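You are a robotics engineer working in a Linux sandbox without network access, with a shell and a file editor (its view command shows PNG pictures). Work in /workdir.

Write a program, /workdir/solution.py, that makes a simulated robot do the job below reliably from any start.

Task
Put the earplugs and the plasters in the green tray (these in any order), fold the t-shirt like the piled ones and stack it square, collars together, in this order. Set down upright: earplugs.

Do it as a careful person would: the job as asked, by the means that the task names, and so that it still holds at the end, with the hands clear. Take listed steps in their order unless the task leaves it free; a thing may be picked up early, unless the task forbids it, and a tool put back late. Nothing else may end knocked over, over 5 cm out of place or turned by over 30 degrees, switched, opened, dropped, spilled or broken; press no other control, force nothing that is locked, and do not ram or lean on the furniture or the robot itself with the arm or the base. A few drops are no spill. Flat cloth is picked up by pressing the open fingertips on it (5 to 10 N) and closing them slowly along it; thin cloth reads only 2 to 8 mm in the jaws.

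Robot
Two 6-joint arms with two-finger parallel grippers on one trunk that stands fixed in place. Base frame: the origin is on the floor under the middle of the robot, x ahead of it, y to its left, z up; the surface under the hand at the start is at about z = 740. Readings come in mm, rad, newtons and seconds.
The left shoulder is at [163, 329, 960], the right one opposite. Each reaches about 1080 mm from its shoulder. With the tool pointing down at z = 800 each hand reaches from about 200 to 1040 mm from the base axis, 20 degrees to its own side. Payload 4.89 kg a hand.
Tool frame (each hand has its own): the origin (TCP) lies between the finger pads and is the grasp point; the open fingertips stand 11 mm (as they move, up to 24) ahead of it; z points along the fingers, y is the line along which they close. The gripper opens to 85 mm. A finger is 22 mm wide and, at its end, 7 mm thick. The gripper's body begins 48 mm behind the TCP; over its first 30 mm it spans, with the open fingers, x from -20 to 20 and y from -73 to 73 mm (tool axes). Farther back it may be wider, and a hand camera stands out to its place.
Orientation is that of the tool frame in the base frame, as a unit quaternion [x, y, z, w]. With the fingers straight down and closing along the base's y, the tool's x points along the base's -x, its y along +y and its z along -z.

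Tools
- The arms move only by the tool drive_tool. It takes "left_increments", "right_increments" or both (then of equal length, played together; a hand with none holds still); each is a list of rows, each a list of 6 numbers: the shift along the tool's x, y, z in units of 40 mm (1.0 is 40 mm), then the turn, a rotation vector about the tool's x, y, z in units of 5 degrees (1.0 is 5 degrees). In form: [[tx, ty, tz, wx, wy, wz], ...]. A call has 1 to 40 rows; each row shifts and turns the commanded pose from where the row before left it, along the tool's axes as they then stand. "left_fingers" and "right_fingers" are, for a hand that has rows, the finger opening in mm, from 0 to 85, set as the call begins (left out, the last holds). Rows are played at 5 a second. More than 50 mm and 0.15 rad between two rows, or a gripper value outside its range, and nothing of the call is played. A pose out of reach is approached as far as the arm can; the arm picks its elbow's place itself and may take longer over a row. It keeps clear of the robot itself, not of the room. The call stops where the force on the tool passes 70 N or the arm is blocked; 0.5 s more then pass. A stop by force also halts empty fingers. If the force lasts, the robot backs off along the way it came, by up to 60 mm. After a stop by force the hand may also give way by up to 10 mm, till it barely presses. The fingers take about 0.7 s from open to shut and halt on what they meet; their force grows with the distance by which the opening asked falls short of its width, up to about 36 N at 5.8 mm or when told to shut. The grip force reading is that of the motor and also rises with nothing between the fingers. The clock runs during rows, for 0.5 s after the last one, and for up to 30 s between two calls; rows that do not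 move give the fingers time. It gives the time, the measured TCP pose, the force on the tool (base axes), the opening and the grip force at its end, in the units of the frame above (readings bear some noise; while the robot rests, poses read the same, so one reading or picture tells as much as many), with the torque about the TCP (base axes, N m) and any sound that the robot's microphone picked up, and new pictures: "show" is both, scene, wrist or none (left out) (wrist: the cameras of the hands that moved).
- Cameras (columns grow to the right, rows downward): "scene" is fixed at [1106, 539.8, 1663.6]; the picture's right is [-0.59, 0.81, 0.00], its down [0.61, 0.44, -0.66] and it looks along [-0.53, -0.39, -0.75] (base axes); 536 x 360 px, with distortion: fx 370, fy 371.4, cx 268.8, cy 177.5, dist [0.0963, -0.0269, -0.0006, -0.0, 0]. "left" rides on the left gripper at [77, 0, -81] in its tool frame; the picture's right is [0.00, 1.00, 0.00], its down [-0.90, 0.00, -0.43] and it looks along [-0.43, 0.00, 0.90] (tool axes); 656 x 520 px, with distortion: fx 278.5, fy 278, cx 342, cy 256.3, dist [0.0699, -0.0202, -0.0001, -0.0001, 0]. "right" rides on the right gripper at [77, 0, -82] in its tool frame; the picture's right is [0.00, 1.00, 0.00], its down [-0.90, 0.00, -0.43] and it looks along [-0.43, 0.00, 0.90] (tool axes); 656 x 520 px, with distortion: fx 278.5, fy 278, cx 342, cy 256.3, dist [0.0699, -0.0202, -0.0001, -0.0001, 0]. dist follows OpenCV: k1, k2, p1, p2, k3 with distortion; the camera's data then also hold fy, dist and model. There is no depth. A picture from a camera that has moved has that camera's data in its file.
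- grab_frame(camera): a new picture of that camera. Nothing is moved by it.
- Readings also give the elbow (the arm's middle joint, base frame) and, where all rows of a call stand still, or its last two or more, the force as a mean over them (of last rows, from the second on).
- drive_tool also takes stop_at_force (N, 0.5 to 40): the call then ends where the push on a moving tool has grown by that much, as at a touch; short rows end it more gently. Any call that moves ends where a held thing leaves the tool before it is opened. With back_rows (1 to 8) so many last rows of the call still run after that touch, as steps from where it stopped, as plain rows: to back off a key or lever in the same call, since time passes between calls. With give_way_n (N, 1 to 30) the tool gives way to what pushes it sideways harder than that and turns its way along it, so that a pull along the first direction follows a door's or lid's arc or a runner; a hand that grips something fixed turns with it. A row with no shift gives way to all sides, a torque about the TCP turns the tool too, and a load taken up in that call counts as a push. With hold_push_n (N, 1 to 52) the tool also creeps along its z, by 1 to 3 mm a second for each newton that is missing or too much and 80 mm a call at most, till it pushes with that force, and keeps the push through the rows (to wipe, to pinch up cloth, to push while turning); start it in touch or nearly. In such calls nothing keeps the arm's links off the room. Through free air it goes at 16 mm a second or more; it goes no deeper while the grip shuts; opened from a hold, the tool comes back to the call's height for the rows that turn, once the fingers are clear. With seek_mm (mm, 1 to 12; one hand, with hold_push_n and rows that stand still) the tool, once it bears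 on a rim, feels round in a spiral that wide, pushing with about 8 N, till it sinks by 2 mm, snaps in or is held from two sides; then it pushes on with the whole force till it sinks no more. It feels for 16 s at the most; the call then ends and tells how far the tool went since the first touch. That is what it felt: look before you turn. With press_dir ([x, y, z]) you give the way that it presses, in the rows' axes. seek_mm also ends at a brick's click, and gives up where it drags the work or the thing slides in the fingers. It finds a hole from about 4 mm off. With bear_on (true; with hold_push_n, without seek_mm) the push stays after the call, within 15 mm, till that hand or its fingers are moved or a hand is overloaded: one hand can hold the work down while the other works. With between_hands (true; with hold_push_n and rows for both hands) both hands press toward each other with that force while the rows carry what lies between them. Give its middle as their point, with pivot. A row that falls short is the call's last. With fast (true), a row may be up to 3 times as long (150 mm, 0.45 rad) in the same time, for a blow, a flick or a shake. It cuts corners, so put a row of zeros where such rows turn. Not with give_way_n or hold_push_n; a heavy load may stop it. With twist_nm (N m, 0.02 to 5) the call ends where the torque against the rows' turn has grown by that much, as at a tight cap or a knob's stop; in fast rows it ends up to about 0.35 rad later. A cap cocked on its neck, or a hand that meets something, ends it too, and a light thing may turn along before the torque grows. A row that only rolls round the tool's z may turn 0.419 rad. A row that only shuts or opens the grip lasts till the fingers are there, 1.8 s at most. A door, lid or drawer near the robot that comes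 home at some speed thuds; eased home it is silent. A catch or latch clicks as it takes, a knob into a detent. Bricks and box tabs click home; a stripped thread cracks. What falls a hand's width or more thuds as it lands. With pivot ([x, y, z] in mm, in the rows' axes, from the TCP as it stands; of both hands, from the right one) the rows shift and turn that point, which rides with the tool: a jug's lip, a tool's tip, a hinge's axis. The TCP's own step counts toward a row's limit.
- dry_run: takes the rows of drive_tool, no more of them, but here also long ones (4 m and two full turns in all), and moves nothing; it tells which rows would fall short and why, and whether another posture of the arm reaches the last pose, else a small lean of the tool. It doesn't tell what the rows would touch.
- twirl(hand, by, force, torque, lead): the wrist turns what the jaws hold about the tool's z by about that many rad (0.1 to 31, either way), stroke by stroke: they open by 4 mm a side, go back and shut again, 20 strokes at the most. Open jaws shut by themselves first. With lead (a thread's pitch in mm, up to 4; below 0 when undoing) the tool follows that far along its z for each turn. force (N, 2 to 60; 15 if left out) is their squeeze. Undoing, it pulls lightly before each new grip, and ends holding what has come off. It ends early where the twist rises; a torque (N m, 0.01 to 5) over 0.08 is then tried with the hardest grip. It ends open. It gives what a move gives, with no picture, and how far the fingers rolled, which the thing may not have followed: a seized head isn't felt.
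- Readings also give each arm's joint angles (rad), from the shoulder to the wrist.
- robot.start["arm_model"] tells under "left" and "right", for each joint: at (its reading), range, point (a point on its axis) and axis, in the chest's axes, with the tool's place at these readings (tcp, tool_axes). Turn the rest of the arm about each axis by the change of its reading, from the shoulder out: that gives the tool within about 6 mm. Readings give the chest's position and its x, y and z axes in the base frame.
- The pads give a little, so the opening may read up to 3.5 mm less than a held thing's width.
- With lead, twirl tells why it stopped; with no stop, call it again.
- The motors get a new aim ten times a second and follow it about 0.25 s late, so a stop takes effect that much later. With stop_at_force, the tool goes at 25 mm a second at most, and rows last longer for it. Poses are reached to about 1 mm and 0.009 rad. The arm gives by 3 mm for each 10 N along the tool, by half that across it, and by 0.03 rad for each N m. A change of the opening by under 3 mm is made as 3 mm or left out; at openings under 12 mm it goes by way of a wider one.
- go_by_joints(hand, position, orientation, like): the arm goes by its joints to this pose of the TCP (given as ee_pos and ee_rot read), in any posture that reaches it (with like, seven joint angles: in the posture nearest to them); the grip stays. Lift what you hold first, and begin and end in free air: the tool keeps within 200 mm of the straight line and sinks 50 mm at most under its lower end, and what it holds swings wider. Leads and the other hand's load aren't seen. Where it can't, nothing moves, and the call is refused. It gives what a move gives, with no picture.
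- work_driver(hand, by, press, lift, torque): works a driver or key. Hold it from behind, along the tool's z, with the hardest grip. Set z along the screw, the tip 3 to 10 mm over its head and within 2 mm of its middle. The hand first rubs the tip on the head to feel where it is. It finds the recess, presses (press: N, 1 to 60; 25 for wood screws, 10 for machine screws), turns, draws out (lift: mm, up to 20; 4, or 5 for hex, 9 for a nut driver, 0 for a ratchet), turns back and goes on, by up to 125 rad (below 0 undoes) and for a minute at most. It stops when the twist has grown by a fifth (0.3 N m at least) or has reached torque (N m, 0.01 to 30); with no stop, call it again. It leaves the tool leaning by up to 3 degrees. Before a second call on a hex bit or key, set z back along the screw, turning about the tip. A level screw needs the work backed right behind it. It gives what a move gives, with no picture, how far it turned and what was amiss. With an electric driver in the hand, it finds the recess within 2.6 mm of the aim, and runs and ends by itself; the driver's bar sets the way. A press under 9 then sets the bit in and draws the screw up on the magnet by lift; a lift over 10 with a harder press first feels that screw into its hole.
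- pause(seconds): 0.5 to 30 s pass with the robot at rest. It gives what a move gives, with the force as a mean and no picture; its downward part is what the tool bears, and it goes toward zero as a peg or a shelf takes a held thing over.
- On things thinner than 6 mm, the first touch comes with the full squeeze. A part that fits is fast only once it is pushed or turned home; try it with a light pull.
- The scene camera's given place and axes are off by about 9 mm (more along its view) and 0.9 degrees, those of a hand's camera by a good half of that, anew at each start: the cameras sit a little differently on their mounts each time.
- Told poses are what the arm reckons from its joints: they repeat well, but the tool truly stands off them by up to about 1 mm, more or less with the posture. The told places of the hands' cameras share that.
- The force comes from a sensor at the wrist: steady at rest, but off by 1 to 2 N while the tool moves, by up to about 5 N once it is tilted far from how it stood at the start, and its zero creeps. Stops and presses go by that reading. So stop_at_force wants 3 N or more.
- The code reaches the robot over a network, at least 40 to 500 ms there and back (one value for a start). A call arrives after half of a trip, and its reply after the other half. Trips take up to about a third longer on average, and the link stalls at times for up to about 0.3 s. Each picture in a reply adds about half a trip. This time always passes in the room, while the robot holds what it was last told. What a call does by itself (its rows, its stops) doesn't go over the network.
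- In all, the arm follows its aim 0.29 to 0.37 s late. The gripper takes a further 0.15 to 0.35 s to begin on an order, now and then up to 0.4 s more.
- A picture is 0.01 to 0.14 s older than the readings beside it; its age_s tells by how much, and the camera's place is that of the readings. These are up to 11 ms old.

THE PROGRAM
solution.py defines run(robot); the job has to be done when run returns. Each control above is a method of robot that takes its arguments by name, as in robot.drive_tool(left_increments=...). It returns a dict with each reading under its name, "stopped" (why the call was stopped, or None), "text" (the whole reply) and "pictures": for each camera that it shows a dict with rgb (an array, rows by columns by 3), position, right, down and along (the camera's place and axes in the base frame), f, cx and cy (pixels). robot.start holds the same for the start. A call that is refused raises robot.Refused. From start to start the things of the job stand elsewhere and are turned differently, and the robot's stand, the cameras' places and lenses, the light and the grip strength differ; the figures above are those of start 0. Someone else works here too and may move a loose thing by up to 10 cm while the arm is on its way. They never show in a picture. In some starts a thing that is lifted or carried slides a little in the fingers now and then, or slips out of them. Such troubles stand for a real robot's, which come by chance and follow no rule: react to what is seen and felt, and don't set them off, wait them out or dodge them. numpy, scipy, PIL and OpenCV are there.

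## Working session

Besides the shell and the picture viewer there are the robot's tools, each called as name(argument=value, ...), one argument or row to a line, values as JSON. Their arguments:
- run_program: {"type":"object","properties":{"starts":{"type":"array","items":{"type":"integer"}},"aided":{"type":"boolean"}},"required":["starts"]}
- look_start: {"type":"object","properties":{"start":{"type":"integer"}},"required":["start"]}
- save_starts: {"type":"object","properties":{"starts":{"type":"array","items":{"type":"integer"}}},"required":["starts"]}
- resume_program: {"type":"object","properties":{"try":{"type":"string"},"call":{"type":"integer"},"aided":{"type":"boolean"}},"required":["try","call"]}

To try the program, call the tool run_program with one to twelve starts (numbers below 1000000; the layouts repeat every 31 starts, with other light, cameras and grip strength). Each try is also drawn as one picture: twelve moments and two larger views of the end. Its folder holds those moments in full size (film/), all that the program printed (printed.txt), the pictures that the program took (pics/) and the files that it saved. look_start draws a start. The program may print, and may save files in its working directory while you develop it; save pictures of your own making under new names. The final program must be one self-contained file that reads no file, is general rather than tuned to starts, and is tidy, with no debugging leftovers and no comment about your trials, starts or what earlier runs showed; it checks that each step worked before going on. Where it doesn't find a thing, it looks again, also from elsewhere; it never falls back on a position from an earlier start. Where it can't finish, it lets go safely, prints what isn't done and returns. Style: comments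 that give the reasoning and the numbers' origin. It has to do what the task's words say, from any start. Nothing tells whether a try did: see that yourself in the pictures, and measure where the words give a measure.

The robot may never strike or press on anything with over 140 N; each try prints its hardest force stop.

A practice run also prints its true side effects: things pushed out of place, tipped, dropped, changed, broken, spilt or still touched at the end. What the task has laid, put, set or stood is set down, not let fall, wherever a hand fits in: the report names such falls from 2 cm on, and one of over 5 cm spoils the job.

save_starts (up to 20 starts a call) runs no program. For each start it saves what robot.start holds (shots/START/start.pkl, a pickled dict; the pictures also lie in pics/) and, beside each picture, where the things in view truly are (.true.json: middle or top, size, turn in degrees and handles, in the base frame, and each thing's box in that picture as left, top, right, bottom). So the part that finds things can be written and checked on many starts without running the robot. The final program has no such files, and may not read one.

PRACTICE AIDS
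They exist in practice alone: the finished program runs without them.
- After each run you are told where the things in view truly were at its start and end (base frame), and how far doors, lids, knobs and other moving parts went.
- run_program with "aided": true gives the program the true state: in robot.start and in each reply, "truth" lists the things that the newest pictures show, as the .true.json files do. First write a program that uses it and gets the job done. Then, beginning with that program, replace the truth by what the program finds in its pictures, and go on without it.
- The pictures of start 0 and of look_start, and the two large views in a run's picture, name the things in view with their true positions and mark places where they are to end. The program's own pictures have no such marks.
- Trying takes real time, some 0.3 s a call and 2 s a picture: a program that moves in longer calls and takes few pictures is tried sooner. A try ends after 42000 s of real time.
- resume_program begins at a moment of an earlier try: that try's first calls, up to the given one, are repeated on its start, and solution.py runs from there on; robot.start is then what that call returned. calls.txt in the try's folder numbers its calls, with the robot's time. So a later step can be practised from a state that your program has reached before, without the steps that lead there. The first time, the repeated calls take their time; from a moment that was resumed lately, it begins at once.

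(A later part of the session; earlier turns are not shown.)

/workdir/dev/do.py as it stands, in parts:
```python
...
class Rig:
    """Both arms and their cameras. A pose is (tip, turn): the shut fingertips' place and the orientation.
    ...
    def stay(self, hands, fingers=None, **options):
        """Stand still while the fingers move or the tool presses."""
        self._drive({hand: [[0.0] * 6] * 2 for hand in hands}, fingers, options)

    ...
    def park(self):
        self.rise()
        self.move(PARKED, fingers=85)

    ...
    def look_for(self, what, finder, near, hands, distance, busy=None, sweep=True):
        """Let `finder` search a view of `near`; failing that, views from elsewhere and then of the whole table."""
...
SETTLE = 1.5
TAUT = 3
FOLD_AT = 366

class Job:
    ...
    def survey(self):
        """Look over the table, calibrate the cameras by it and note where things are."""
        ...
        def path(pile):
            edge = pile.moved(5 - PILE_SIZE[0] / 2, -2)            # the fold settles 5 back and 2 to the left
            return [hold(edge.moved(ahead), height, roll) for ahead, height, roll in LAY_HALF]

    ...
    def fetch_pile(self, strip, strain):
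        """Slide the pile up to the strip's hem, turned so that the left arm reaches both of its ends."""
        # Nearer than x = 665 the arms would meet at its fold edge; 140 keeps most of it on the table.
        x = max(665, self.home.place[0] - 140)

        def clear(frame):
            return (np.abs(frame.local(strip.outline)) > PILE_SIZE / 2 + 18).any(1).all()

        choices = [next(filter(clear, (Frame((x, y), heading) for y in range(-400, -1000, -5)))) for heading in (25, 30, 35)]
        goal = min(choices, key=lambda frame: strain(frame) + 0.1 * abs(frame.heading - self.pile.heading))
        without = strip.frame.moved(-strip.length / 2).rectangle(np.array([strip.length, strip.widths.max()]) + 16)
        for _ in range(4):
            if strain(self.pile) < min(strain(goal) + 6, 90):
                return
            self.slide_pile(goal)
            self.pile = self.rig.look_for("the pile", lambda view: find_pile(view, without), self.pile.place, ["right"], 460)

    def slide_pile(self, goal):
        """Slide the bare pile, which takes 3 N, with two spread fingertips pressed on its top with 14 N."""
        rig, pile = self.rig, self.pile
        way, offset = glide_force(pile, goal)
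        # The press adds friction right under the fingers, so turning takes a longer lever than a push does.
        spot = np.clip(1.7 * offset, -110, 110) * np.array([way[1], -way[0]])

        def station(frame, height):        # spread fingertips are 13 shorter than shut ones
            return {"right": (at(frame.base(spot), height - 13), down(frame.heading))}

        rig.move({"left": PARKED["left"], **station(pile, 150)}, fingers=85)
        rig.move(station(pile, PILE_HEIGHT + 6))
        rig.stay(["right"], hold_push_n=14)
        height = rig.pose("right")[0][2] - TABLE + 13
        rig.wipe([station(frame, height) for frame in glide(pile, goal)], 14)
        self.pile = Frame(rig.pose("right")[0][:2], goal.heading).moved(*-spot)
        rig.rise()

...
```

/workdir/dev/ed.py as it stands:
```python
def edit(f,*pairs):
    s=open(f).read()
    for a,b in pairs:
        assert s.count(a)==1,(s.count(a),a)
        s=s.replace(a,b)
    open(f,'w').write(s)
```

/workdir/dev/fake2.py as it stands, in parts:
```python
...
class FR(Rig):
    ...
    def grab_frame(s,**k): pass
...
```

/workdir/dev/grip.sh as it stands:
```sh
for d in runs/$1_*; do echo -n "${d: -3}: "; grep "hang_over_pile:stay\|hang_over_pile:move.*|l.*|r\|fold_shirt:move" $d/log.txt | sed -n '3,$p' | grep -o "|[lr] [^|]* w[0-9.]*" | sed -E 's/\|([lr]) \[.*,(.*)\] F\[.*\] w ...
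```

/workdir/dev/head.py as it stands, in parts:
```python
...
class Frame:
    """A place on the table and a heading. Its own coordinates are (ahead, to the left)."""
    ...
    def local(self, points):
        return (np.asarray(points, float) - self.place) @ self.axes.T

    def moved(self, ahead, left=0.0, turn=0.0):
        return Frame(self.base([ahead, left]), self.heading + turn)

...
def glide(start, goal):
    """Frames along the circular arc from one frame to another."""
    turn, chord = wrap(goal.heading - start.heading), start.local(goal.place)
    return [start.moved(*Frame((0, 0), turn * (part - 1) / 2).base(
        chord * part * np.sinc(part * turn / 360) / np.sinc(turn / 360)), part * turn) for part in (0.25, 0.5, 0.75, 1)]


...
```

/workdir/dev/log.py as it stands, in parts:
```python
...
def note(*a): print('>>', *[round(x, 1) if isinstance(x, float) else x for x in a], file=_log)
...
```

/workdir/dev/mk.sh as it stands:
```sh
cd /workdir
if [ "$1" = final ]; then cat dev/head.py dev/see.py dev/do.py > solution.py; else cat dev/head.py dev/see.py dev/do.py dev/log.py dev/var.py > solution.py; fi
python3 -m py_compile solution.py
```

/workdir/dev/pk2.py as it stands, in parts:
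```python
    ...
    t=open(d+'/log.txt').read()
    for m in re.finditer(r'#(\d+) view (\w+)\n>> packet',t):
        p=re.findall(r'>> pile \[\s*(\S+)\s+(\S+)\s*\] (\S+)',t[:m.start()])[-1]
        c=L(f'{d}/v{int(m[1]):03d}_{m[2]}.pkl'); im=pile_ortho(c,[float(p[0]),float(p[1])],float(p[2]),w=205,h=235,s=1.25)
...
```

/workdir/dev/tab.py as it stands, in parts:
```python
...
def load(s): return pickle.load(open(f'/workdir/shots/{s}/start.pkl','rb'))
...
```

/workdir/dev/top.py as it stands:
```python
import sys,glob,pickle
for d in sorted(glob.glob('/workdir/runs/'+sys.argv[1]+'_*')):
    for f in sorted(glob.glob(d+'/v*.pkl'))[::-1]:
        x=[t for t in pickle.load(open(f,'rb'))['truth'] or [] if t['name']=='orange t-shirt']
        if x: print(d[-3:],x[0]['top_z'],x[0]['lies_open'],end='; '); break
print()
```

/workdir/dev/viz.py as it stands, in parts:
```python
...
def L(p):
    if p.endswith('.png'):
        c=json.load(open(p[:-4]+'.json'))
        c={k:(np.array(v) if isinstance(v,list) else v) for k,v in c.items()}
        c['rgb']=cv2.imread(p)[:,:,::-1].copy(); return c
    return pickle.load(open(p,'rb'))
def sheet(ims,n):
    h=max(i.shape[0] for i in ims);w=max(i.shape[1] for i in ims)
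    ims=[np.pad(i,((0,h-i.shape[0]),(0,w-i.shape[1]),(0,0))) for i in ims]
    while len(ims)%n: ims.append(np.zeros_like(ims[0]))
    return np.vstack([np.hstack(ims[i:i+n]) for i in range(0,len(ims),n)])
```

run_program(
  starts=[170,171,172,173,174,175,176,177,178,179,180,181],
  aided=true,
)

```text
start 170: the program ran to its end; ended at 198 s after 84 calls; force stops 0; side effects: none; picture: runs/026_start170/film.png
truly, at the start (base frame, mm): earplugs middle [673.0, 254.0, 766.0], turned -111.0 degrees; green tray top [548.0, 310.0, 744.0], turned -90.0 degrees; plasters middle [748.0, -329.0, 762.0], turned -114.0 degrees; orange t-shirt middle [757.0, -29.0, 750.0], its own corners (two of the hem, then the upper outer ends) [[500.0, 156.0, 742.0], [524.0, -318.0, 750.0], [897.0, -343.0, 743.0], [821.0, 338.0, 766.0]], the middle of its top edge [985.0, 14.0, 742.0], 70% lying open; green tray middle [548.0, 310.0, 755.0], turned -90.0 degrees
truly, at the end (base frame, mm): earplugs middle [549.0, 344.0, 770.0], turned -156.0 degrees; green tray top [548.0, 310.0, 744.0], turned -90.0 degrees; plasters middle [547.0, 277.0, 766.0], turned -99.0 degrees; orange t-shirt middle [690.0, -565.0, 793.0], its own corners (two of the hem, then the upper outer ends) [[838.0, -560.0, 784.0], [783.0, -617.0, 789.0], [788.0, -557.0, 789.0], [796.0, -597.0, 796.0]], the middle of its top edge [867.0, -623.0, 781.0], 30% lying open; folded orange t-shirt middle [711.0, -562.0, 769.0], turned -102.0 degrees; folded orange t-shirt middle [714.0, -565.0, 749.0], turned -102.0 degrees; green tray middle [548.0, 310.0, 755.0], turned -90.0 degrees

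start 171: the program ran to its end; ended at 407 s after 195 calls; force stops 0; side effects: none; picture: runs/026_start171/film.png
truly, at the start (base frame, mm): earplugs middle [730.0, 231.0, 766.0], turned -102.0 degrees; green tray top [548.0, 210.0, 744.0], turned -90.0 degrees; plasters middle [651.0, -438.0, 762.0], turned -94.0 degrees; orange t-shirt middle [757.0, -129.0, 750.0], its own corners (two of the hem, then the upper outer ends) [[500.0, 56.0, 742.0], [524.0, -418.0, 750.0], [897.0, -443.0, 743.0], [821.0, 238.0, 766.0]], the middle of its top edge [985.0, -86.0, 742.0], 70% lying open; green tray middle [548.0, 210.0, 755.0], turned -90.0 degrees
truly, at the end (base frame, mm): earplugs middle [549.0, 243.0, 770.0], turned -131.0 degrees; green tray top [548.0, 210.0, 744.0], turned -90.0 degrees; plasters middle [548.0, 177.0, 766.0], turned -95.0 degrees; orange t-shirt middle [782.0, 186.0, 747.0], its own corners (two of the hem, then the upper outer ends) [[690.0, -171.0, 742.0], [786.0, -178.0, 742.0], [783.0, 327.0, 741.0], [878.0, 353.0, 746.0]], the middle of its top edge [819.0, 491.0, 742.0], 50% lying open; folded orange t-shirt middle [721.0, -643.0, 769.0], turned -100.0 degrees; folded orange t-shirt middle [725.0, -647.0, 749.0], turned -99.0 degrees
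Looking again, as the pile can't be seen
Looking again, as the pile can't be seen
Looking again, as the pile can't be seen
Not done: the t-shirt is not folded and stacked, as the pile can't be seen.

start 172: the program ran to its end; ended at 226 s after 86 calls; force stops 0; side effects: none; picture: runs/026_start172/film.png
truly, at the start (base frame, mm): earplugs middle [760.0, 483.0, 766.0], turned -32.0 degrees; green tray top [548.0, 410.0, 744.0], turned -90.0 degrees; plasters middle [726.0, -245.0, 762.0], turned -84.0 degrees; orange t-shirt middle [757.0, 71.0, 750.0], its own corners (two of the hem, then the upper outer ends) [[500.0, 256.0, 742.0], [524.0, -218.0, 750.0], [897.0, -243.0, 743.0], [821.0, 438.0, 766.0]], the middle of its top edge [985.0, 114.0, 742.0], 70% lying open; green tray middle [548.0, 410.0, 755.0], turned -90.0 degrees
truly, at the end (base frame, mm): earplugs middle [550.0, 444.0, 770.0], turned -33.0 degrees; green tray top [548.0, 410.0, 744.0], turned -90.0 degrees; plasters middle [548.0, 377.0, 766.0], turned -70.0 degrees; orange t-shirt middle [653.0, -463.0, 794.0], its own corners (two of the hem, then the upper outer ends) [[791.0, -383.0, 792.0], [772.0, -491.0, 794.0], [733.0, -481.0, 795.0], [744.0, -494.0, 808.0]], the middle of its top edge [830.0, -448.0, 781.0], 28% lying open; green tray middle [548.0, 410.0, 755.0], turned -90.0 degrees; folded orange t-shirt middle [668.0, -458.0, 769.0], turned -85.0 degrees; folded orange t-shirt middle [672.0, -460.0, 749.0], turned -87.0 degrees

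start 173: the program ran to its end; ended at 212 s after 95 calls; force stops 0; side effects: none; picture: runs/026_start173/film.png
truly, at the start (base frame, mm): earplugs middle [676.0, 514.0, 766.0], turned 172.0 degrees; green tray top [548.0, 410.0, 744.0], turned -90.0 degrees; plasters middle [680.0, -244.0, 762.0], turned -90.0 degrees; orange t-shirt middle [757.0, 71.0, 750.0], its own corners (two of the hem, then the upper outer ends) [[500.0, 256.0, 742.0], [524.0, -218.0, 750.0], [897.0, -243.0, 743.0], [821.0, 438.0, 766.0]], the middle of its top edge [985.0, 114.0, 742.0], 70% lying open; green tray middle [548.0, 410.0, 755.0], turned -90.0 degrees
truly, at the end (base frame, mm): earplugs middle [548.0, 444.0, 770.0], turned -172.0 degrees; green tray top [548.0, 410.0, 744.0], turned -90.0 degrees; plasters middle [547.0, 374.0, 766.0], turned -85.0 degrees; orange t-shirt middle [679.0, -465.0, 793.0], its own corners (two of the hem, then the upper outer ends) [[817.0, -386.0, 782.0], [792.0, -517.0, 786.0], [775.0, -465.0, 785.0], [793.0, -473.0, 792.0]], the middle of its top edge [862.0, -477.0, 781.0], 30% lying open; green tray middle [548.0, 410.0, 755.0], turned -90.0 degrees; folded orange t-shirt middle [686.0, -466.0, 769.0], turned -92.0 degrees; folded orange t-shirt middle [690.0, -471.0, 749.0], turned -93.0 degrees
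Not done: the stack is not neat, as the folded shirt is 33 mm off the pile's size or place.

start 174: the program ran to its end; ended at 182 s after 84 calls; force stops 0; side effects: none; picture: runs/026_start174/film.png
truly, at the start (base frame, mm): earplugs middle [747.0, 315.0, 766.0], turned -104.0 degrees; green tray top [548.0, 260.0, 744.0], turned -90.0 degrees; plasters middle [729.0, -415.0, 762.0], turned -81.0 degrees; orange t-shirt middle [757.0, -79.0, 750.0], its own corners (two of the hem, then the upper outer ends) [[500.0, 106.0, 742.0], [524.0, -368.0, 750.0], [897.0, -393.0, 743.0], [821.0, 288.0, 766.0]], the middle of its top edge [985.0, -36.0, 742.0], 70% lying open; green tray middle [548.0, 260.0, 755.0], turned -90.0 degrees
truly, at the end (base frame, mm): earplugs middle [550.0, 293.0, 770.0], turned -119.0 degrees; green tray top [548.0, 260.0, 744.0], turned -90.0 degrees; plasters middle [549.0, 226.0, 766.0], turned -80.0 degrees; orange t-shirt middle [671.0, -632.0, 794.0], its own corners (two of the hem, then the upper outer ends) [[815.0, -567.0, 790.0], [783.0, -649.0, 796.0], [764.0, -624.0, 795.0], [764.0, -649.0, 810.0]], the middle of its top edge [849.0, -606.0, 781.0], 28% lying open; folded orange t-shirt middle [690.0, -634.0, 769.0], turned -86.0 degrees; folded orange t-shirt middle [695.0, -634.0, 749.0], turned -88.0 degrees

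start 175: the program ran to its end; ended at 212 s after 80 calls; force stops 0; side effects: none; picture: runs/026_start175/film.png
truly, at the start (base frame, mm): earplugs middle [745.0, 253.0, 766.0], turned -95.0 degrees; green tray top [598.0, 260.0, 744.0], turned -90.0 degrees; plasters middle [672.0, -421.0, 762.0], turned -100.0 degrees; orange t-shirt middle [807.0, -79.0, 750.0], its own corners (two of the hem, then the upper outer ends) [[550.0, 106.0, 742.0], [574.0, -368.0, 750.0], [947.0, -393.0, 743.0], [871.0, 288.0, 766.0]], the middle of its top edge [1035.0, -36.0, 742.0], 70% lying open; green tray middle [598.0, 260.0, 755.0], turned -90.0 degrees
truly, at the end (base frame, mm): earplugs middle [599.0, 293.0, 770.0], turned -95.0 degrees; green tray top [598.0, 260.0, 744.0], turned -90.0 degrees; plasters middle [600.0, 228.0, 766.0], turned -101.0 degrees; orange t-shirt middle [715.0, -622.0, 793.0], its own corners (two of the hem, then the upper outer ends) [[860.0, -554.0, 789.0], [831.0, -658.0, 792.0], [810.0, -610.0, 791.0], [795.0, -677.0, 803.0]], the middle of its top edge [897.0, -621.0, 781.0], 28% lying open; folded orange t-shirt middle [732.0, -621.0, 769.0], turned -92.0 degrees; folded orange t-shirt middle [738.0, -624.0, 749.0], turned -93.0 degrees

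start 176: the program ran to its end; ended at 218 s after 88 calls; force stops 0; side effects: none; picture: runs/026_start176/film.png
truly, at the start (base frame, mm): earplugs middle [643.0, 449.0, 766.0], turned -155.0 degrees; green tray top [498.0, 360.0, 744.0], turned -90.0 degrees; plasters middle [662.0, -286.0, 762.0], turned -94.0 degrees; orange t-shirt middle [707.0, 21.0, 750.0], its own corners (two of the hem, then the upper outer ends) [[450.0, 206.0, 742.0], [474.0, -268.0, 750.0], [847.0, -293.0, 743.0], [771.0, 388.0, 766.0]], the middle of its top edge [935.0, 64.0, 742.0], 70% lying open; green tray middle [498.0, 360.0, 755.0], turned -90.0 degrees
truly, at the end (base frame, mm): earplugs middle [500.0, 394.0, 770.0], turned -154.0 degrees; green tray top [498.0, 360.0, 744.0], turned -90.0 degrees; plasters middle [498.0, 328.0, 766.0], turned -95.0 degrees; orange t-shirt middle [634.0, -511.0, 793.0], its own corners (two of the hem, then the upper outer ends) [[772.0, -477.0, 785.0], [741.0, -589.0, 785.0], [706.0, -523.0, 790.0], [721.0, -567.0, 810.0]], the middle of its top edge [803.0, -576.0, 781.0], 28% lying open; folded orange t-shirt middle [651.0, -511.0, 769.0], turned -104.0 degrees; folded orange t-shirt middle [653.0, -512.0, 749.0], turned -104.0 degrees; green tray middle [498.0, 360.0, 755.0], turned -90.0 degrees

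start 177: the program ran to its end; ended at 209 s after 80 calls; force stops 0; side effects: none; picture: runs/026_start177/film.png
truly, at the start (base frame, mm): earplugs middle [836.0, 356.0, 766.0], turned 14.0 degrees; green tray top [598.0, 210.0, 744.0], turned -90.0 degrees; plasters middle [797.0, -429.0, 762.0], turned -80.0 degrees; orange t-shirt middle [807.0, -129.0, 750.0], its own corners (two of the hem, then the upper outer ends) [[550.0, 56.0, 742.0], [574.0, -417.0, 750.0], [947.0, -443.0, 743.0], [871.0, 239.0, 766.0]], the middle of its top edge [1035.0, -86.0, 742.0], 70% lying open; green tray middle [598.0, 210.0, 755.0], turned -90.0 degrees
truly, at the end (base frame, mm): earplugs middle [597.0, 244.0, 770.0], turned 12.0 degrees; green tray top [598.0, 210.0, 744.0], turned -90.0 degrees; plasters middle [600.0, 176.0, 766.0], turned -65.0 degrees; orange t-shirt middle [738.0, -677.0, 793.0], its own corners (two of the hem, then the upper outer ends) [[849.0, -583.0, 786.0], [854.0, -679.0, 790.0], [821.0, -660.0, 791.0], [845.0, -686.0, 802.0]], the middle of its top edge [921.0, -652.0, 781.0], 29% lying open; folded orange t-shirt middle [752.0, -677.0, 769.0], turned -78.0 degrees

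start 178: the program ran to its end; ended at 195 s after 80 calls; force stops 0; side effects: none; picture: runs/026_start178/film.png
truly, at the start (base frame, mm): earplugs middle [717.0, 363.0, 766.0], turned 160.0 degrees; green tray top [598.0, 260.0, 744.0], turned -90.0 degrees; plasters middle [666.0, -406.0, 762.0], turned -87.0 degrees; orange t-shirt middle [807.0, -79.0, 750.0], its own corners (two of the hem, then the upper outer ends) [[550.0, 106.0, 742.0], [574.0, -368.0, 750.0], [947.0, -393.0, 743.0], [871.0, 288.0, 766.0]], the middle of its top edge [1035.0, -36.0, 742.0], 70% lying open; green tray middle [598.0, 260.0, 755.0], turned -90.0 degrees; folded orange t-shirt middle [767.0, -609.0, 769.0], turned -93.0 degrees; folded orange t-shirt middle [772.0, -622.0, 749.0], turned -96.0 degrees
truly, at the end (base frame, mm): earplugs middle [600.0, 291.0, 770.0], turned 175.0 degrees; green tray top [598.0, 260.0, 744.0], turned -90.0 degrees; plasters middle [601.0, 227.0, 766.0], turned -102.0 degrees; orange t-shirt middle [731.0, -602.0, 794.0], its own corners (two of the hem, then the upper outer ends) [[881.0, -577.0, 788.0], [842.0, -659.0, 786.0], [822.0, -599.0, 791.0], [830.0, -632.0, 806.0]], the middle of its top edge [907.0, -619.0, 781.0], 29% lying open; folded orange t-shirt middle [752.0, -602.0, 769.0], turned -97.0 degrees; folded orange t-shirt middle [755.0, -610.0, 749.0], turned -97.0 degrees

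start 179: the program ran to its end; ended at 212 s after 88 calls; force stops 0; side effects: none; picture: runs/026_start179/film.png
truly, at the start (base frame, mm): earplugs middle [723.0, 258.0, 766.0], turned 158.0 degrees; green tray top [598.0, 260.0, 744.0], turned -90.0 degrees; plasters middle [729.0, -393.0, 762.0], turned -81.0 degrees; orange t-shirt middle [807.0, -79.0, 750.0], its own corners (two of the hem, then the upper outer ends) [[550.0, 106.0, 742.0], [574.0, -368.0, 750.0], [947.0, -393.0, 743.0], [871.0, 288.0, 766.0]], the middle of its top edge [1035.0, -36.0, 742.0], 70% lying open; green tray middle [598.0, 260.0, 755.0], turned -90.0 degrees; folded orange t-shirt middle [804.0, -620.0, 769.0], turned -100.0 degrees; folded orange t-shirt middle [807.0, -629.0, 749.0], turned -102.0 degrees
truly, at the end (base frame, mm): earplugs middle [600.0, 293.0, 770.0], turned -156.0 degrees; green tray top [598.0, 260.0, 744.0], turned -90.0 degrees; plasters middle [599.0, 225.0, 766.0], turned -80.0 degrees; orange t-shirt middle [782.0, -617.0, 793.0], its own corners (two of the hem, then the upper outer ends) [[906.0, -595.0, 792.0], [891.0, -689.0, 782.0], [887.0, -615.0, 788.0], [864.0, -665.0, 801.0]], the middle of its top edge [969.0, -619.0, 783.0], 29% lying open

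start 180: the program ran to its end; ended at 185 s after 80 calls; force stops 0; side effects: none; picture: runs/026_start180/film.png
truly, at the start (base frame, mm): earplugs middle [705.0, 341.0, 766.0], turned -52.0 degrees; green tray top [548.0, 210.0, 744.0], turned -90.0 degrees; plasters middle [711.0, -462.0, 762.0], turned -89.0 degrees; orange t-shirt middle [757.0, -129.0, 750.0], its own corners (two of the hem, then the upper outer ends) [[500.0, 56.0, 742.0], [524.0, -418.0, 750.0], [897.0, -443.0, 743.0], [821.0, 238.0, 766.0]], the middle of its top edge [985.0, -86.0, 742.0], 70% lying open; green tray middle [548.0, 210.0, 755.0], turned -90.0 degrees
truly, at the end (base frame, mm): earplugs middle [550.0, 244.0, 770.0], turned -54.0 degrees; green tray top [548.0, 210.0, 744.0], turned -90.0 degrees; plasters middle [548.0, 176.0, 766.0], turned -88.0 degrees; orange t-shirt middle [685.0, -684.0, 795.0], its own corners (two of the hem, then the upper outer ends) [[816.0, -597.0, 789.0], [798.0, -707.0, 792.0], [782.0, -688.0, 794.0], [779.0, -695.0, 812.0]], the middle of its top edge [862.0, -670.0, 781.0], 28% lying open; folded orange t-shirt middle [704.0, -683.0, 769.0], turned -86.0 degrees; folded orange t-shirt middle [708.0, -684.0, 749.0], turned -88.0 degrees

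start 181: the program ran to its end; ended at 198 s after 82 calls; force stops 0; side effects: none; picture: runs/026_start181/film.png
truly, at the start (base frame, mm): earplugs middle [713.0, 360.0, 766.0], turned -65.0 degrees; green tray top [548.0, 360.0, 744.0], turned -90.0 degrees; plasters middle [720.0, -275.0, 762.0], turned -86.0 degrees; orange t-shirt middle [757.0, 21.0, 750.0], its own corners (two of the hem, then the upper outer ends) [[500.0, 206.0, 742.0], [524.0, -268.0, 750.0], [897.0, -293.0, 743.0], [821.0, 388.0, 766.0]], the middle of its top edge [985.0, 64.0, 742.0], 70% lying open; green tray middle [548.0, 360.0, 755.0], turned -90.0 degrees
truly, at the end (base frame, mm): earplugs middle [549.0, 393.0, 770.0], turned -66.0 degrees; green tray top [548.0, 360.0, 744.0], turned -90.0 degrees; plasters middle [549.0, 326.0, 766.0], turned -101.0 degrees; orange t-shirt middle [678.0, -509.0, 793.0], its own corners (two of the hem, then the upper outer ends) [[795.0, -448.0, 794.0], [798.0, -539.0, 785.0], [775.0, -496.0, 789.0], [767.0, -556.0, 800.0]], the middle of its top edge [861.0, -457.0, 781.0], 28% lying open; folded orange t-shirt middle [696.0, -509.0, 769.0], turned -83.0 degrees; folded orange t-shirt middle [700.0, -500.0, 749.0], turned -83.0 degrees; green tray middle [548.0, 360.0, 755.0], turned -90.0 degrees
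```

```bash
cd /workdir; bash dev/grip.sh 026; grep -h "Trouble\|Error" runs/026*/log.txt; python3 dev/top.py 026; python3 dev/pk2.py 026
```

```text
170: l6.1 r6.5 l5.4@787 r4.1@785 l5.4 r4.1 r50.3 r8.5 l5.4@796 r7.5@783 l4.8@1158 r7.5@1159 l4.8@800 r7.5@799  [386.4 303.4] over [ 1. -2.6] [13.4 20. ] print [ 5. -11.8]
171: 172: l7.2 r6.8 l7.2@788 r6.8@784 l6.8@1158 r6.5@1160 l6.8@799 r6.5@798  [364.7 285.2] over [-6.9 -3.3] [-0.5 2.5] print [11.3 -6.4]
173: l7.2 r7.2 l5.0@790 r6.8@784 l4.7@1159 r6.5@1159 l5.0@799 r6.5@798  [375.8 319.1] over [ 3.4 17.6] [ 0.4 15.5] print [12.8 3.3]
174: l3.3 r4.8 l59.9 l7.8 l6.7@787 r4.8@784 l6.3@1158 r4.4@1159 l6.3@800 r4.4@799  [368.5 292.8] over [-8.4 9.6] [ 5. -2.8] print [ 1.8 12.1]
175: l6.8 r8.1 l6.5@787 r7.6@785 l6.5@1158 r7.6@1158 l6.5@800 r7.6@797  [371.7 291. ] over [-3.9 2.3] [3.6 2.7] print [13.2 -3.3]
176: l2.0 r7.2 l59.5 l8.5 l7.5@788 r6.8@784 l7.2@1160 r6.5@1160 l7.2@799 r6.5@799  [371.8 284.8] over [-3.2 -5.1] [3. 3.8] print [ 16. -12.2]
177: l7.4 r6.6 l6.6@789 r5.9@786 l6.2@1159 r4.7@1156 l6.6@800 r5.1@800  [375.2 299.8] over [ 0.2 11.9] [3.1 1.9] print [ 8.8 -4.1]
178: l6.4 r7.5 l6.0@790 r7.5@784 l5.2@1160 r7.2@1160 l5.2@800 r7.2@800  [370.7 292.8] over [-14.6 5.2] [13.3 1.6] print [5.5 1.1]
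179: l3.2 r6.4 l70.4 l7.1 l6.9@786 r6.0@784 l6.9@1158 r6.0@1157 l6.9@800 r6.0@799  [380.7 298.4] over [-1.8 10.9] [10.5 1.5] print [ 5.1 13.3]
180: l6.2 r6.6 l5.9@789 r6.2@783 l5.9@1160 r5.9@1156 l5.9@801 r5.9@800  [368.3 281.9] over [-10. -2.4] [ 6.3 -1.7] print [10.7 -3.2]
181: l3.2 r7.1 l70.7 l6.8 l6.5@786 r6.8@783 l6.0@1157 r6.5@1158 l6.0@800 r6.5@796  [384.4 294. ] over [3.7 9.2] [ 8.8 -1.2] print [6.9 8.3]
170 819.0 0.3; 171 763.0 0.5; 172 819.0 0.28; 173 816.0 0.3; 174 821.0 0.28; 175 819.0 0.28; 176 817.0 0.28; 177 820.0 0.29; 178 819.0 0.29; 179 821.0 0.29; 180 822.0 0.28; 181 820.0 0.28; 
```

View /workdir/v/a.png

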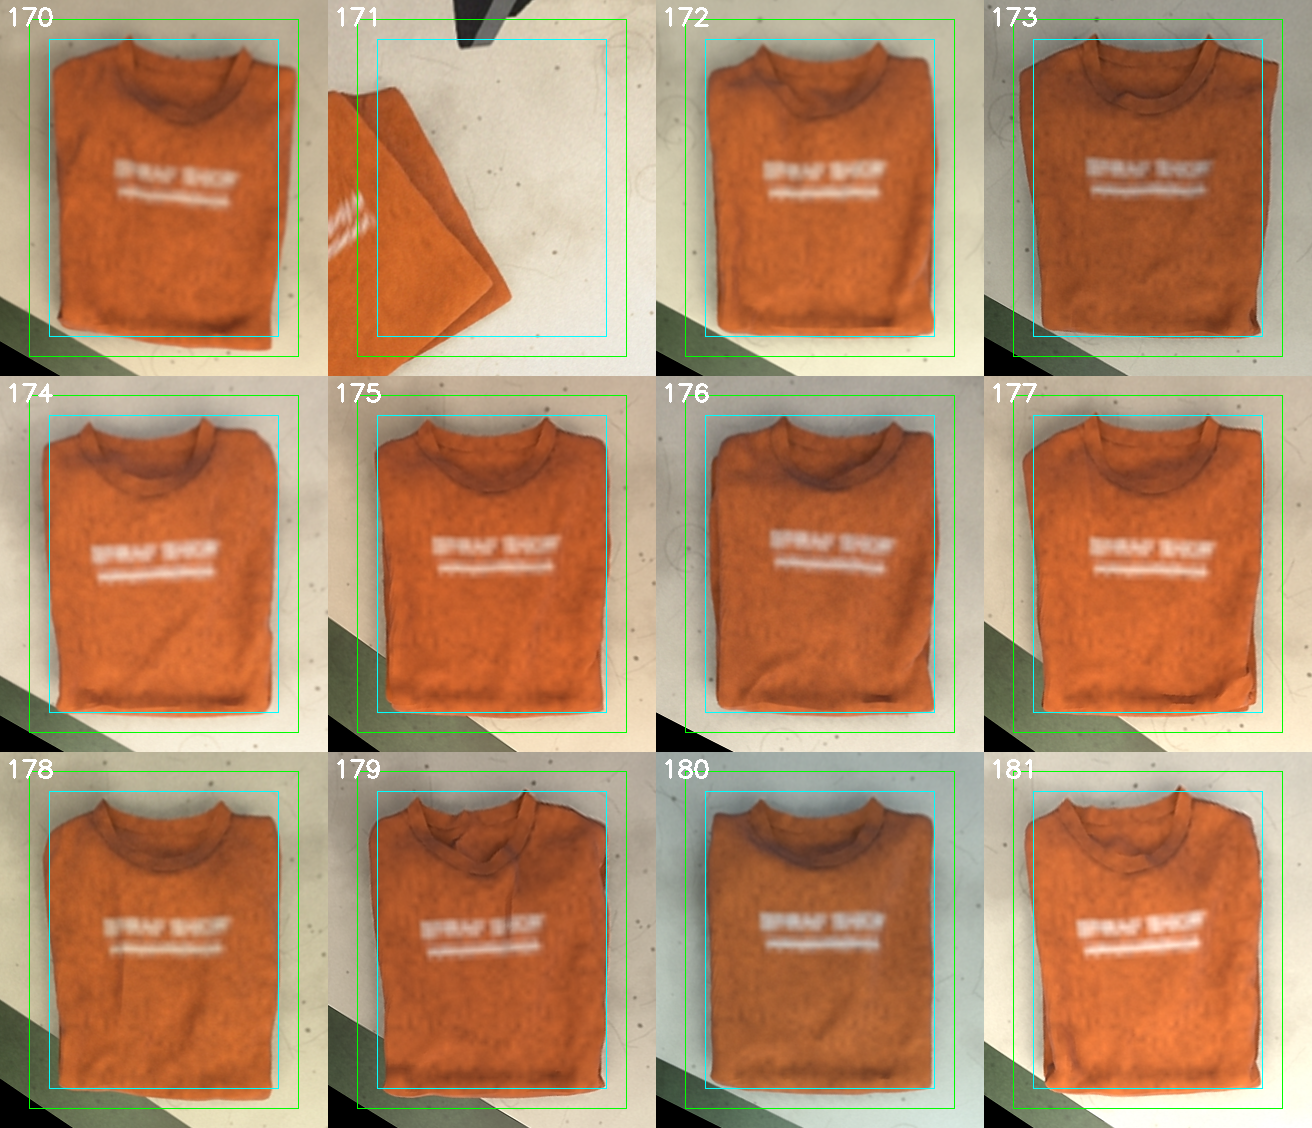

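```bash
cd /workdir; sed -n '/>> strip/,$p' runs/026_start171/log.txt | head -12 | cut -c1-170; grep -m1 ">> pile" runs/026_start171/log.txt; python3 - <<'E'
import sys,re,glob,pickle; sys.path.insert(0,'dev')
from viz import *
t=open('runs/026_start171/log.txt').read()
a=re.search(r'#(\d+) view (\w+)\n>> pile',t); b=re.search(r'#(\d+) view (\w+)',t[t.index('slide_pile'):])
ims=[L(f'runs/026_start171/v{int(m[1]):03d}_{m[2]}.pkl')['rgb'][:400,:,::-1] for m in (a,b)]
cv2.imwrite('v/a.png',sheet(ims,2))
# shear after every first slide
for d in sorted(glob.glob('runs/02[2356]_*')):
    t=open(d+'/log.txt').read()
    p=re.findall(r'>> pile \[\s*(\S+)\s+(\S+)\s*\] (\S+)',t); w=re.search(r'slide_pile:wipe \|r (\S+) F(\S+)',t); s=re.search(r'slide_pile:stay \|r (\S+)',t)
    o=[]
    for f in sorted(glob.glob(d+'/v*.pkl')):
        x=[q for q in pickle.load(open(f,'rb'))['truth'] if 'folded' in q['name']]
        if len(x)==2:
            x.sort(key=lambda q:-q['centre'][2]); k=(round(x[0]['yaw']-x[1]['yaw']),round(np.linalg.norm(np.subtract(x[0]['centre'],x[1]['centre'])[:2])))
            if not o or o[-1]!=k: o.append(k)
    print(d[-3:],p[0][2],p[1][2] if len(p)>1 else '',w[2],o)
E
```

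```text
>> strip [812.2 500.6] 84.0 len 682.9 w [250 253 254 255 253 259] mark [-165.3    0.7]
#50 t124 r1554 slide_pile:move |l [483,559,1068] F[0,0,0] w85.1 |r [831,-660,878] F[0,0,0] w85.1  
#51 t126 r1561 slide_pile:move |r [829,-661,772] F[0,0,0] w85.1  
#52 t127 r1567 slide_pile:stay |r [829,-661,762] F[-2,0,6] w85.1  
#53 t133 r1605 slide_pile:wipe |r [760,-360,761] F[4,-5,13] w86.4  
#54 t135 r1615 slide_pile:rise |r [759,-357,881] F[1,0,0] w85.1  
#55 t138 r1622 look:move |l [481,560,1070] F[0,0,0] w85.1 |r [625,-421,1201] F[0,0,0] w85.1  
#56 view right
#57 t140 r1629 look:move |l [480,560,1071] F[0,0,0] w85.1 |r [663,-421,1271] F[0,0,1] w85.1  
#58 view right
#59 t142 r1638 look:move |l [480,560,1070] F[0,0,0] w85.1 |r [593,-387,1269] F[1,0,0] w85.1  
#60 view right
>> pile [ 720.6 -648. ] -6.0
124 9.5 29.2 [4,-6,14] [(2, 5), (3, 14)]
141 5.6 21.8 [4,-6,14] [(2, 5), (3, 13), (-1, 11)]
142 -1.5 27.9 [6,-3,14] [(2, 11), (-6, 10)]
144 0.0 -144.6 [3,-5,14] [(3, 10), (3, 12), (3, 4)]
145 -11.3 23.2 [2,-8,14] [(3, 7), (3, 13), (-4, 10)]
146 13.0 21.8 [4,-5,13] [(2, 5), (3, 14)]
147 -4.2 35.1 [5,-4,15] [(3, 14), (-4, 16)]
148 -10.6 31.0 [5,-4,13] [(2, 9)]
149 3.6 18.4 [2,-8,14] [(3, 6), (1, 23)]
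150 0.0 24.9 [3,-6,13] [(2, 11), (-5, 15)]
152 10.0 24.3 [7,-2,14] [(3, 4), (-5, 15)]
157 -3.4 23.4 [1,-6,13] [(3, 14), (3, 5)]
158 16.3 29.7 [6,-5,13] [(3, 8)]
159 0.0 23.4 [0,-5,13] [(3, 9), (1, 6)]
160 2.7 24.4 [1,-7,15] [(2, 6), (1, 6)]
161 14.0 30.5 [5,-5,14] [(3, 6), (2, 3)]
162 15.5 34.3 [5,-4,13] [(2, 7), (2, 2)]
163 -1.6 27.6 [6,-3,13] [(3, 12), (0, 3)]
164 8.7 35.5 [3,-5,14] [(2, 5)]
165 -0.0 26.6 [5,-3,13] [(3, 10), (1, 6)]
166 -7.6 35.8 [4,-6,15] [(2, 14), (1, 8)]
167 -5.7 28.4 [5,-4,14] [(3, 16)]
168 -3.6 30.0 [6,-4,13] [(2, 13)]
169 5.2 21.8 [1,-7,15] [(3, 6), (3, 4)]
170 -8.7 29.7 [5,-6,14] [(3, 10), (0, 4)]
171 -6.0  [4,-5,13] [(2, 15), (10, 58), (-1, 6)]
172 6.4 28.3 [3,-6,14] [(2, 5), (2, 4)]
173 0.0 23.4 [4,-4,14] [(2, 11), (1, 6)]
174 4.4 29.4 [2,-7,14] [(2, 5)]
175 -0.0 35.5 [5,-6,14] [(3, 10)]
176 -11.8 26.2 [2,-6,14] [(3, 7), (0, 2)]
177 12.5 35.5 [3,-5,14] [(2, 6)]
178 -3.2 33.7 [5,-4,14] [(3, 14), (0, 9)]
179 -9.5 31.4 [6,-4,14] [(2, 9)]
180 4.3 25.8 [2,-7,13] [(3, 6)]
181 0.0 33.7 [3,-7,14] [(2, 11), (0, 10)]
```

View /workdir/v/a.png

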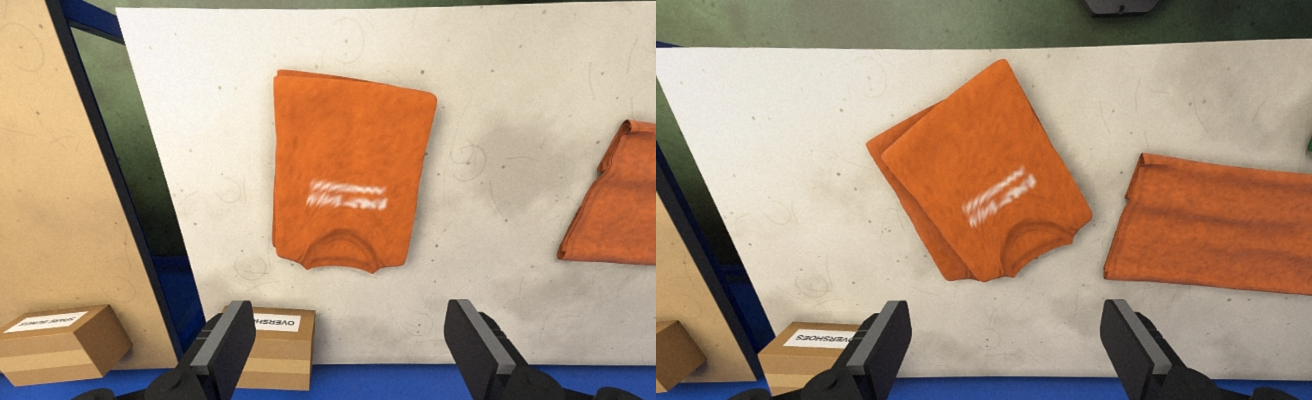

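```bash
cd /workdir; python3 - <<'E'
import glob,pickle
last=None
for f in sorted(glob.glob('runs/026_start171/v*.pkl')):
    x=[(q['centre'],q['yaw']) for q in pickle.load(open(f,'rb'))['truth'] if 'folded' in q['name']]
    if len(x)==2 and x!=last: print(f[-14:],x); last=x
import sys; sys.path.insert(0,'dev')
from ed import edit
edit('dev/do.py',('rig.stay(["right"], hold_push_n=14)','rig.stay(["right"], hold_push_n=SLIDE)'),('for frame in glide(pile, goal)], 14)','for frame in glide(pile, goal)], SLIDE)'),('TAUT = 3','TAUT = 3\nSLIDE = 14'))
E
cat > dev/var.py <<'E'
def _run0(robot):
    global SLIDE
    rig = Rig(robot); job = Job(rig)
    job.survey()
    job.pile = home = rig.look_for("the pile", find_pile, job.pile_near, ["right"], 460)
    def shear():
        rig.park()
        x = sorted([t for t in robot.grab_frame(camera='scene')['truth'] if 'folded' in t['name']], key=lambda t: -t['centre'][2])
        if x: job.pile = Frame(x[0]['centre'][:2], x[0]['yaw'] + 90).moved(3)
        if len(x) == 2: return Frame(x[0]['centre'][:2], x[0]['yaw'] + 90).local(x[1]['centre'][:2]).round().tolist(), x[1]['yaw'] - x[0]['yaw']
    out = [shear()]
    for SLIDE in (24, 14, 8):
        for goal in (Frame((700, home.place[1] - 150), -8), Frame((665, home.place[1] - 10), 33)):
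            job.slide_pile(goal); out.append((SLIDE, shear(), goal.local(job.pile.place).round().tolist(), round(job.pile.heading - goal.heading)))
    note(out)
E
bash dev/mk.sh
```

```text
/v002_left.pkl [([717.0, -645.0, 769.0], -96.0), ([721.0, -659.0, 749.0], -98.0)]
/v064_left.pkl [([674.0, -431.0, 769.0], -57.0), ([696.0, -485.0, 749.0], -67.0)]
/v194_left.pkl [([721.0, -643.0, 769.0], -100.0), ([725.0, -647.0, 749.0], -99.0)]
```

run_program(
  starts=[171,170,172,176],
  aided=true,
)

```text
start 171: the program ran to its end; ended at 114 s after 55 calls; force stops 0; side effects: wj pile was pushed out of place; picture: runs/027_start171/film.png
truly, at the start (base frame, mm): earplugs middle [730.0, 231.0, 766.0], turned -102.0 degrees; green tray top [548.0, 210.0, 744.0], turned -90.0 degrees; plasters middle [651.0, -438.0, 762.0], turned -94.0 degrees; orange t-shirt middle [757.0, -129.0, 750.0], its own corners (two of the hem, then the upper outer ends) [[500.0, 56.0, 742.0], [524.0, -418.0, 750.0], [897.0, -443.0, 743.0], [821.0, 238.0, 766.0]], the middle of its top edge [985.0, -86.0, 742.0], 70% lying open; green tray middle [548.0, 210.0, 755.0], turned -90.0 degrees
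truly, at the end (base frame, mm): earplugs middle [730.0, 231.0, 766.0], turned -102.0 degrees; green tray top [548.0, 210.0, 744.0], turned -90.0 degrees; plasters middle [651.0, -438.0, 762.0], turned -94.0 degrees; orange t-shirt middle [757.0, -129.0, 750.0], its own corners (two of the hem, then the upper outer ends) [[500.0, 56.0, 742.0], [524.0, -418.0, 750.0], [897.0, -443.0, 743.0], [821.0, 238.0, 766.0]], the middle of its top edge [985.0, -86.0, 742.0], 70% lying open; folded orange t-shirt middle [669.0, -663.0, 769.0], turned -59.0 degrees; folded orange t-shirt middle [671.0, -675.0, 749.0], turned -61.0 degrees

start 170: the program ran to its end; ended at 99 s after 58 calls; force stops 0; side effects: wj pile was pushed out of place; picture: runs/027_start170/film.png
truly, at the start (base frame, mm): earplugs middle [673.0, 254.0, 766.0], turned -111.0 degrees; green tray top [548.0, 310.0, 744.0], turned -90.0 degrees; plasters middle [748.0, -329.0, 762.0], turned -114.0 degrees; orange t-shirt middle [757.0, -29.0, 750.0], its own corners (two of the hem, then the upper outer ends) [[500.0, 156.0, 742.0], [524.0, -318.0, 750.0], [897.0, -343.0, 743.0], [821.0, 338.0, 766.0]], the middle of its top edge [985.0, 14.0, 742.0], 70% lying open; green tray middle [548.0, 310.0, 755.0], turned -90.0 degrees
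truly, at the end (base frame, mm): earplugs middle [673.0, 254.0, 766.0], turned -111.0 degrees; green tray top [548.0, 310.0, 744.0], turned -90.0 degrees; plasters middle [748.0, -329.0, 762.0], turned -114.0 degrees; orange t-shirt middle [757.0, -29.0, 750.0], its own corners (two of the hem, then the upper outer ends) [[500.0, 156.0, 742.0], [524.0, -318.0, 750.0], [897.0, -343.0, 743.0], [821.0, 338.0, 766.0]], the middle of its top edge [985.0, 14.0, 742.0], 70% lying open; folded orange t-shirt middle [667.0, -592.0, 769.0], turned -58.0 degrees; folded orange t-shirt middle [670.0, -604.0, 749.0], turned -61.0 degrees; green tray middle [548.0, 310.0, 755.0], turned -90.0 degrees

start 172: the program ran to its end; ended at 115 s after 55 calls; force stops 0; side effects: none; picture: runs/027_start172/film.png
truly, at the start (base frame, mm): earplugs middle [760.0, 483.0, 766.0], turned -32.0 degrees; green tray top [548.0, 410.0, 744.0], turned -90.0 degrees; plasters middle [726.0, -245.0, 762.0], turned -84.0 degrees; orange t-shirt middle [757.0, 71.0, 750.0], its own corners (two of the hem, then the upper outer ends) [[500.0, 256.0, 742.0], [524.0, -218.0, 750.0], [897.0, -243.0, 743.0], [821.0, 438.0, 766.0]], the middle of its top edge [985.0, 114.0, 742.0], 70% lying open; green tray middle [548.0, 410.0, 755.0], turned -90.0 degrees
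truly, at the end (base frame, mm): earplugs middle [760.0, 483.0, 766.0], turned -32.0 degrees; green tray top [548.0, 410.0, 744.0], turned -90.0 degrees; plasters middle [726.0, -245.0, 762.0], turned -84.0 degrees; orange t-shirt middle [757.0, 71.0, 750.0], its own corners (two of the hem, then the upper outer ends) [[500.0, 256.0, 742.0], [524.0, -218.0, 750.0], [897.0, -243.0, 743.0], [821.0, 438.0, 766.0]], the middle of its top edge [985.0, 114.0, 742.0], 70% lying open; folded orange t-shirt middle [666.0, -485.0, 769.0], turned -58.0 degrees; green tray middle [548.0, 410.0, 755.0], turned -90.0 degrees; folded orange t-shirt middle [669.0, -497.0, 749.0], turned -61.0 degrees

start 176: the program ran to its end; ended at 107 s after 55 calls; force stops 0; side effects: wj pile was pushed out of place; picture: runs/027_start176/film.png
truly, at the start (base frame, mm): earplugs middle [643.0, 449.0, 766.0], turned -155.0 degrees; green tray top [498.0, 360.0, 744.0], turned -90.0 degrees; plasters middle [662.0, -286.0, 762.0], turned -94.0 degrees; orange t-shirt middle [707.0, 21.0, 750.0], its own corners (two of the hem, then the upper outer ends) [[450.0, 206.0, 742.0], [474.0, -268.0, 750.0], [847.0, -293.0, 743.0], [771.0, 388.0, 766.0]], the middle of its top edge [935.0, 64.0, 742.0], 70% lying open; green tray middle [498.0, 360.0, 755.0], turned -90.0 degrees
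truly, at the end (base frame, mm): earplugs middle [643.0, 449.0, 766.0], turned -155.0 degrees; green tray top [498.0, 360.0, 744.0], turned -90.0 degrees; plasters middle [662.0, -286.0, 762.0], turned -94.0 degrees; orange t-shirt middle [707.0, 21.0, 750.0], its own corners (two of the hem, then the upper outer ends) [[450.0, 206.0, 742.0], [474.0, -268.0, 750.0], [847.0, -293.0, 743.0], [771.0, 388.0, 766.0]], the middle of its top edge [935.0, 64.0, 742.0], 70% lying open; folded orange t-shirt middle [668.0, -546.0, 769.0], turned -58.0 degrees; folded orange t-shirt middle [670.0, -559.0, 749.0], turned -61.0 degrees; green tray middle [498.0, 360.0, 755.0], turned -90.0 degrees
```

```bash
cd /workdir; for d in runs/027_*; do echo $d; tail -1 $d/log.txt | cut -c1-400; grep wipe $d/log.txt | awk '{printf "%s %s ", $7, $9}'; echo; done
```

```text
runs/027_start170
>> [([4.0, -9.0], -3.0), (24, ([5.0, -10.0], -3.0), [2.0, 9.0], 0), (24, ([-4.0, -13.0], -3.0), [-0.0, -7.0], -1), (14, ([5.0, -10.0], -2.0), [0.0, 4.0], 0), (14, ([-5.0, -11.0], -2.0), [1.0, -5.0], -1), (8, ([5.0, -13.0], -3.0), [2.0, 10.0], 3), (8, ([-4.0, -12.0], -3.0), [1.0, -8.0], -1)]
F[2,10,25]  F[6,-8,24]  F[-1,8,15]  F[2,-7,14]  F[0,5,8]  F[2,-4,7]  
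runs/027_start171
>> [([5.0, -14.0], -2.0), (24, None, [1.0, 3.0], 0), (24, ([-4.0, -12.0], -3.0), [3.0, -1.0], 0), (14, None, [1.0, 2.0], 0), (14, ([-4.0, -12.0], -2.0), [2.0, -4.0], 0), (8, None, [0.0, 1.0], 0), (8, ([-4.0, -11.0], -2.0), [3.0, -7.0], -2)]
F[3,10,23]  F[6,-8,25]  F[0,6,13]  F[4,-5,15]  F[0,4,8]  F[1,-3,8]  
runs/027_start172
>> [([5.0, -2.0], -2.0), (24, ([5.0, -11.0], -2.0), [2.0, 6.0], 1), (24, ([-4.0, -12.0], -2.0), [-1.0, -8.0], 0), (14, ([5.0, -10.0], -3.0), [-0.0, 3.0], 1), (14, ([-4.0, -13.0], -3.0), [2.0, -5.0], -1), (8, ([5.0, -12.0], -3.0), [1.0, 10.0], 2), (8, ([-4.0, -12.0], -3.0), [1.0, -5.0], -1)]
F[0,12,24]  F[6,-9,24]  F[1,5,13]  F[2,-6,13]  F[1,4,8]  F[4,-4,8]  
runs/027_start176
>> [([3.0, -6.0], -3.0), (24, ([3.0, -8.0], -3.0), [-2.0, 6.0], -2), (24, ([-5.0, -12.0], -3.0), [0.0, -9.0], -1), (14, ([4.0, -12.0], -3.0), [1.0, 5.0], 1), (14, ([-4.0, -13.0], -3.0), [-1.0, -7.0], -1), (8, ([5.0, -13.0], -2.0), [1.0, 10.0], 2), (8, ([-5.0, -12.0], -3.0), [0.0, -9.0], -1)]
F[-2,12,24]  F[6,-9,25]  F[1,7,14]  F[3,-6,14]  F[0,5,8]  F[2,-4,8]  
```

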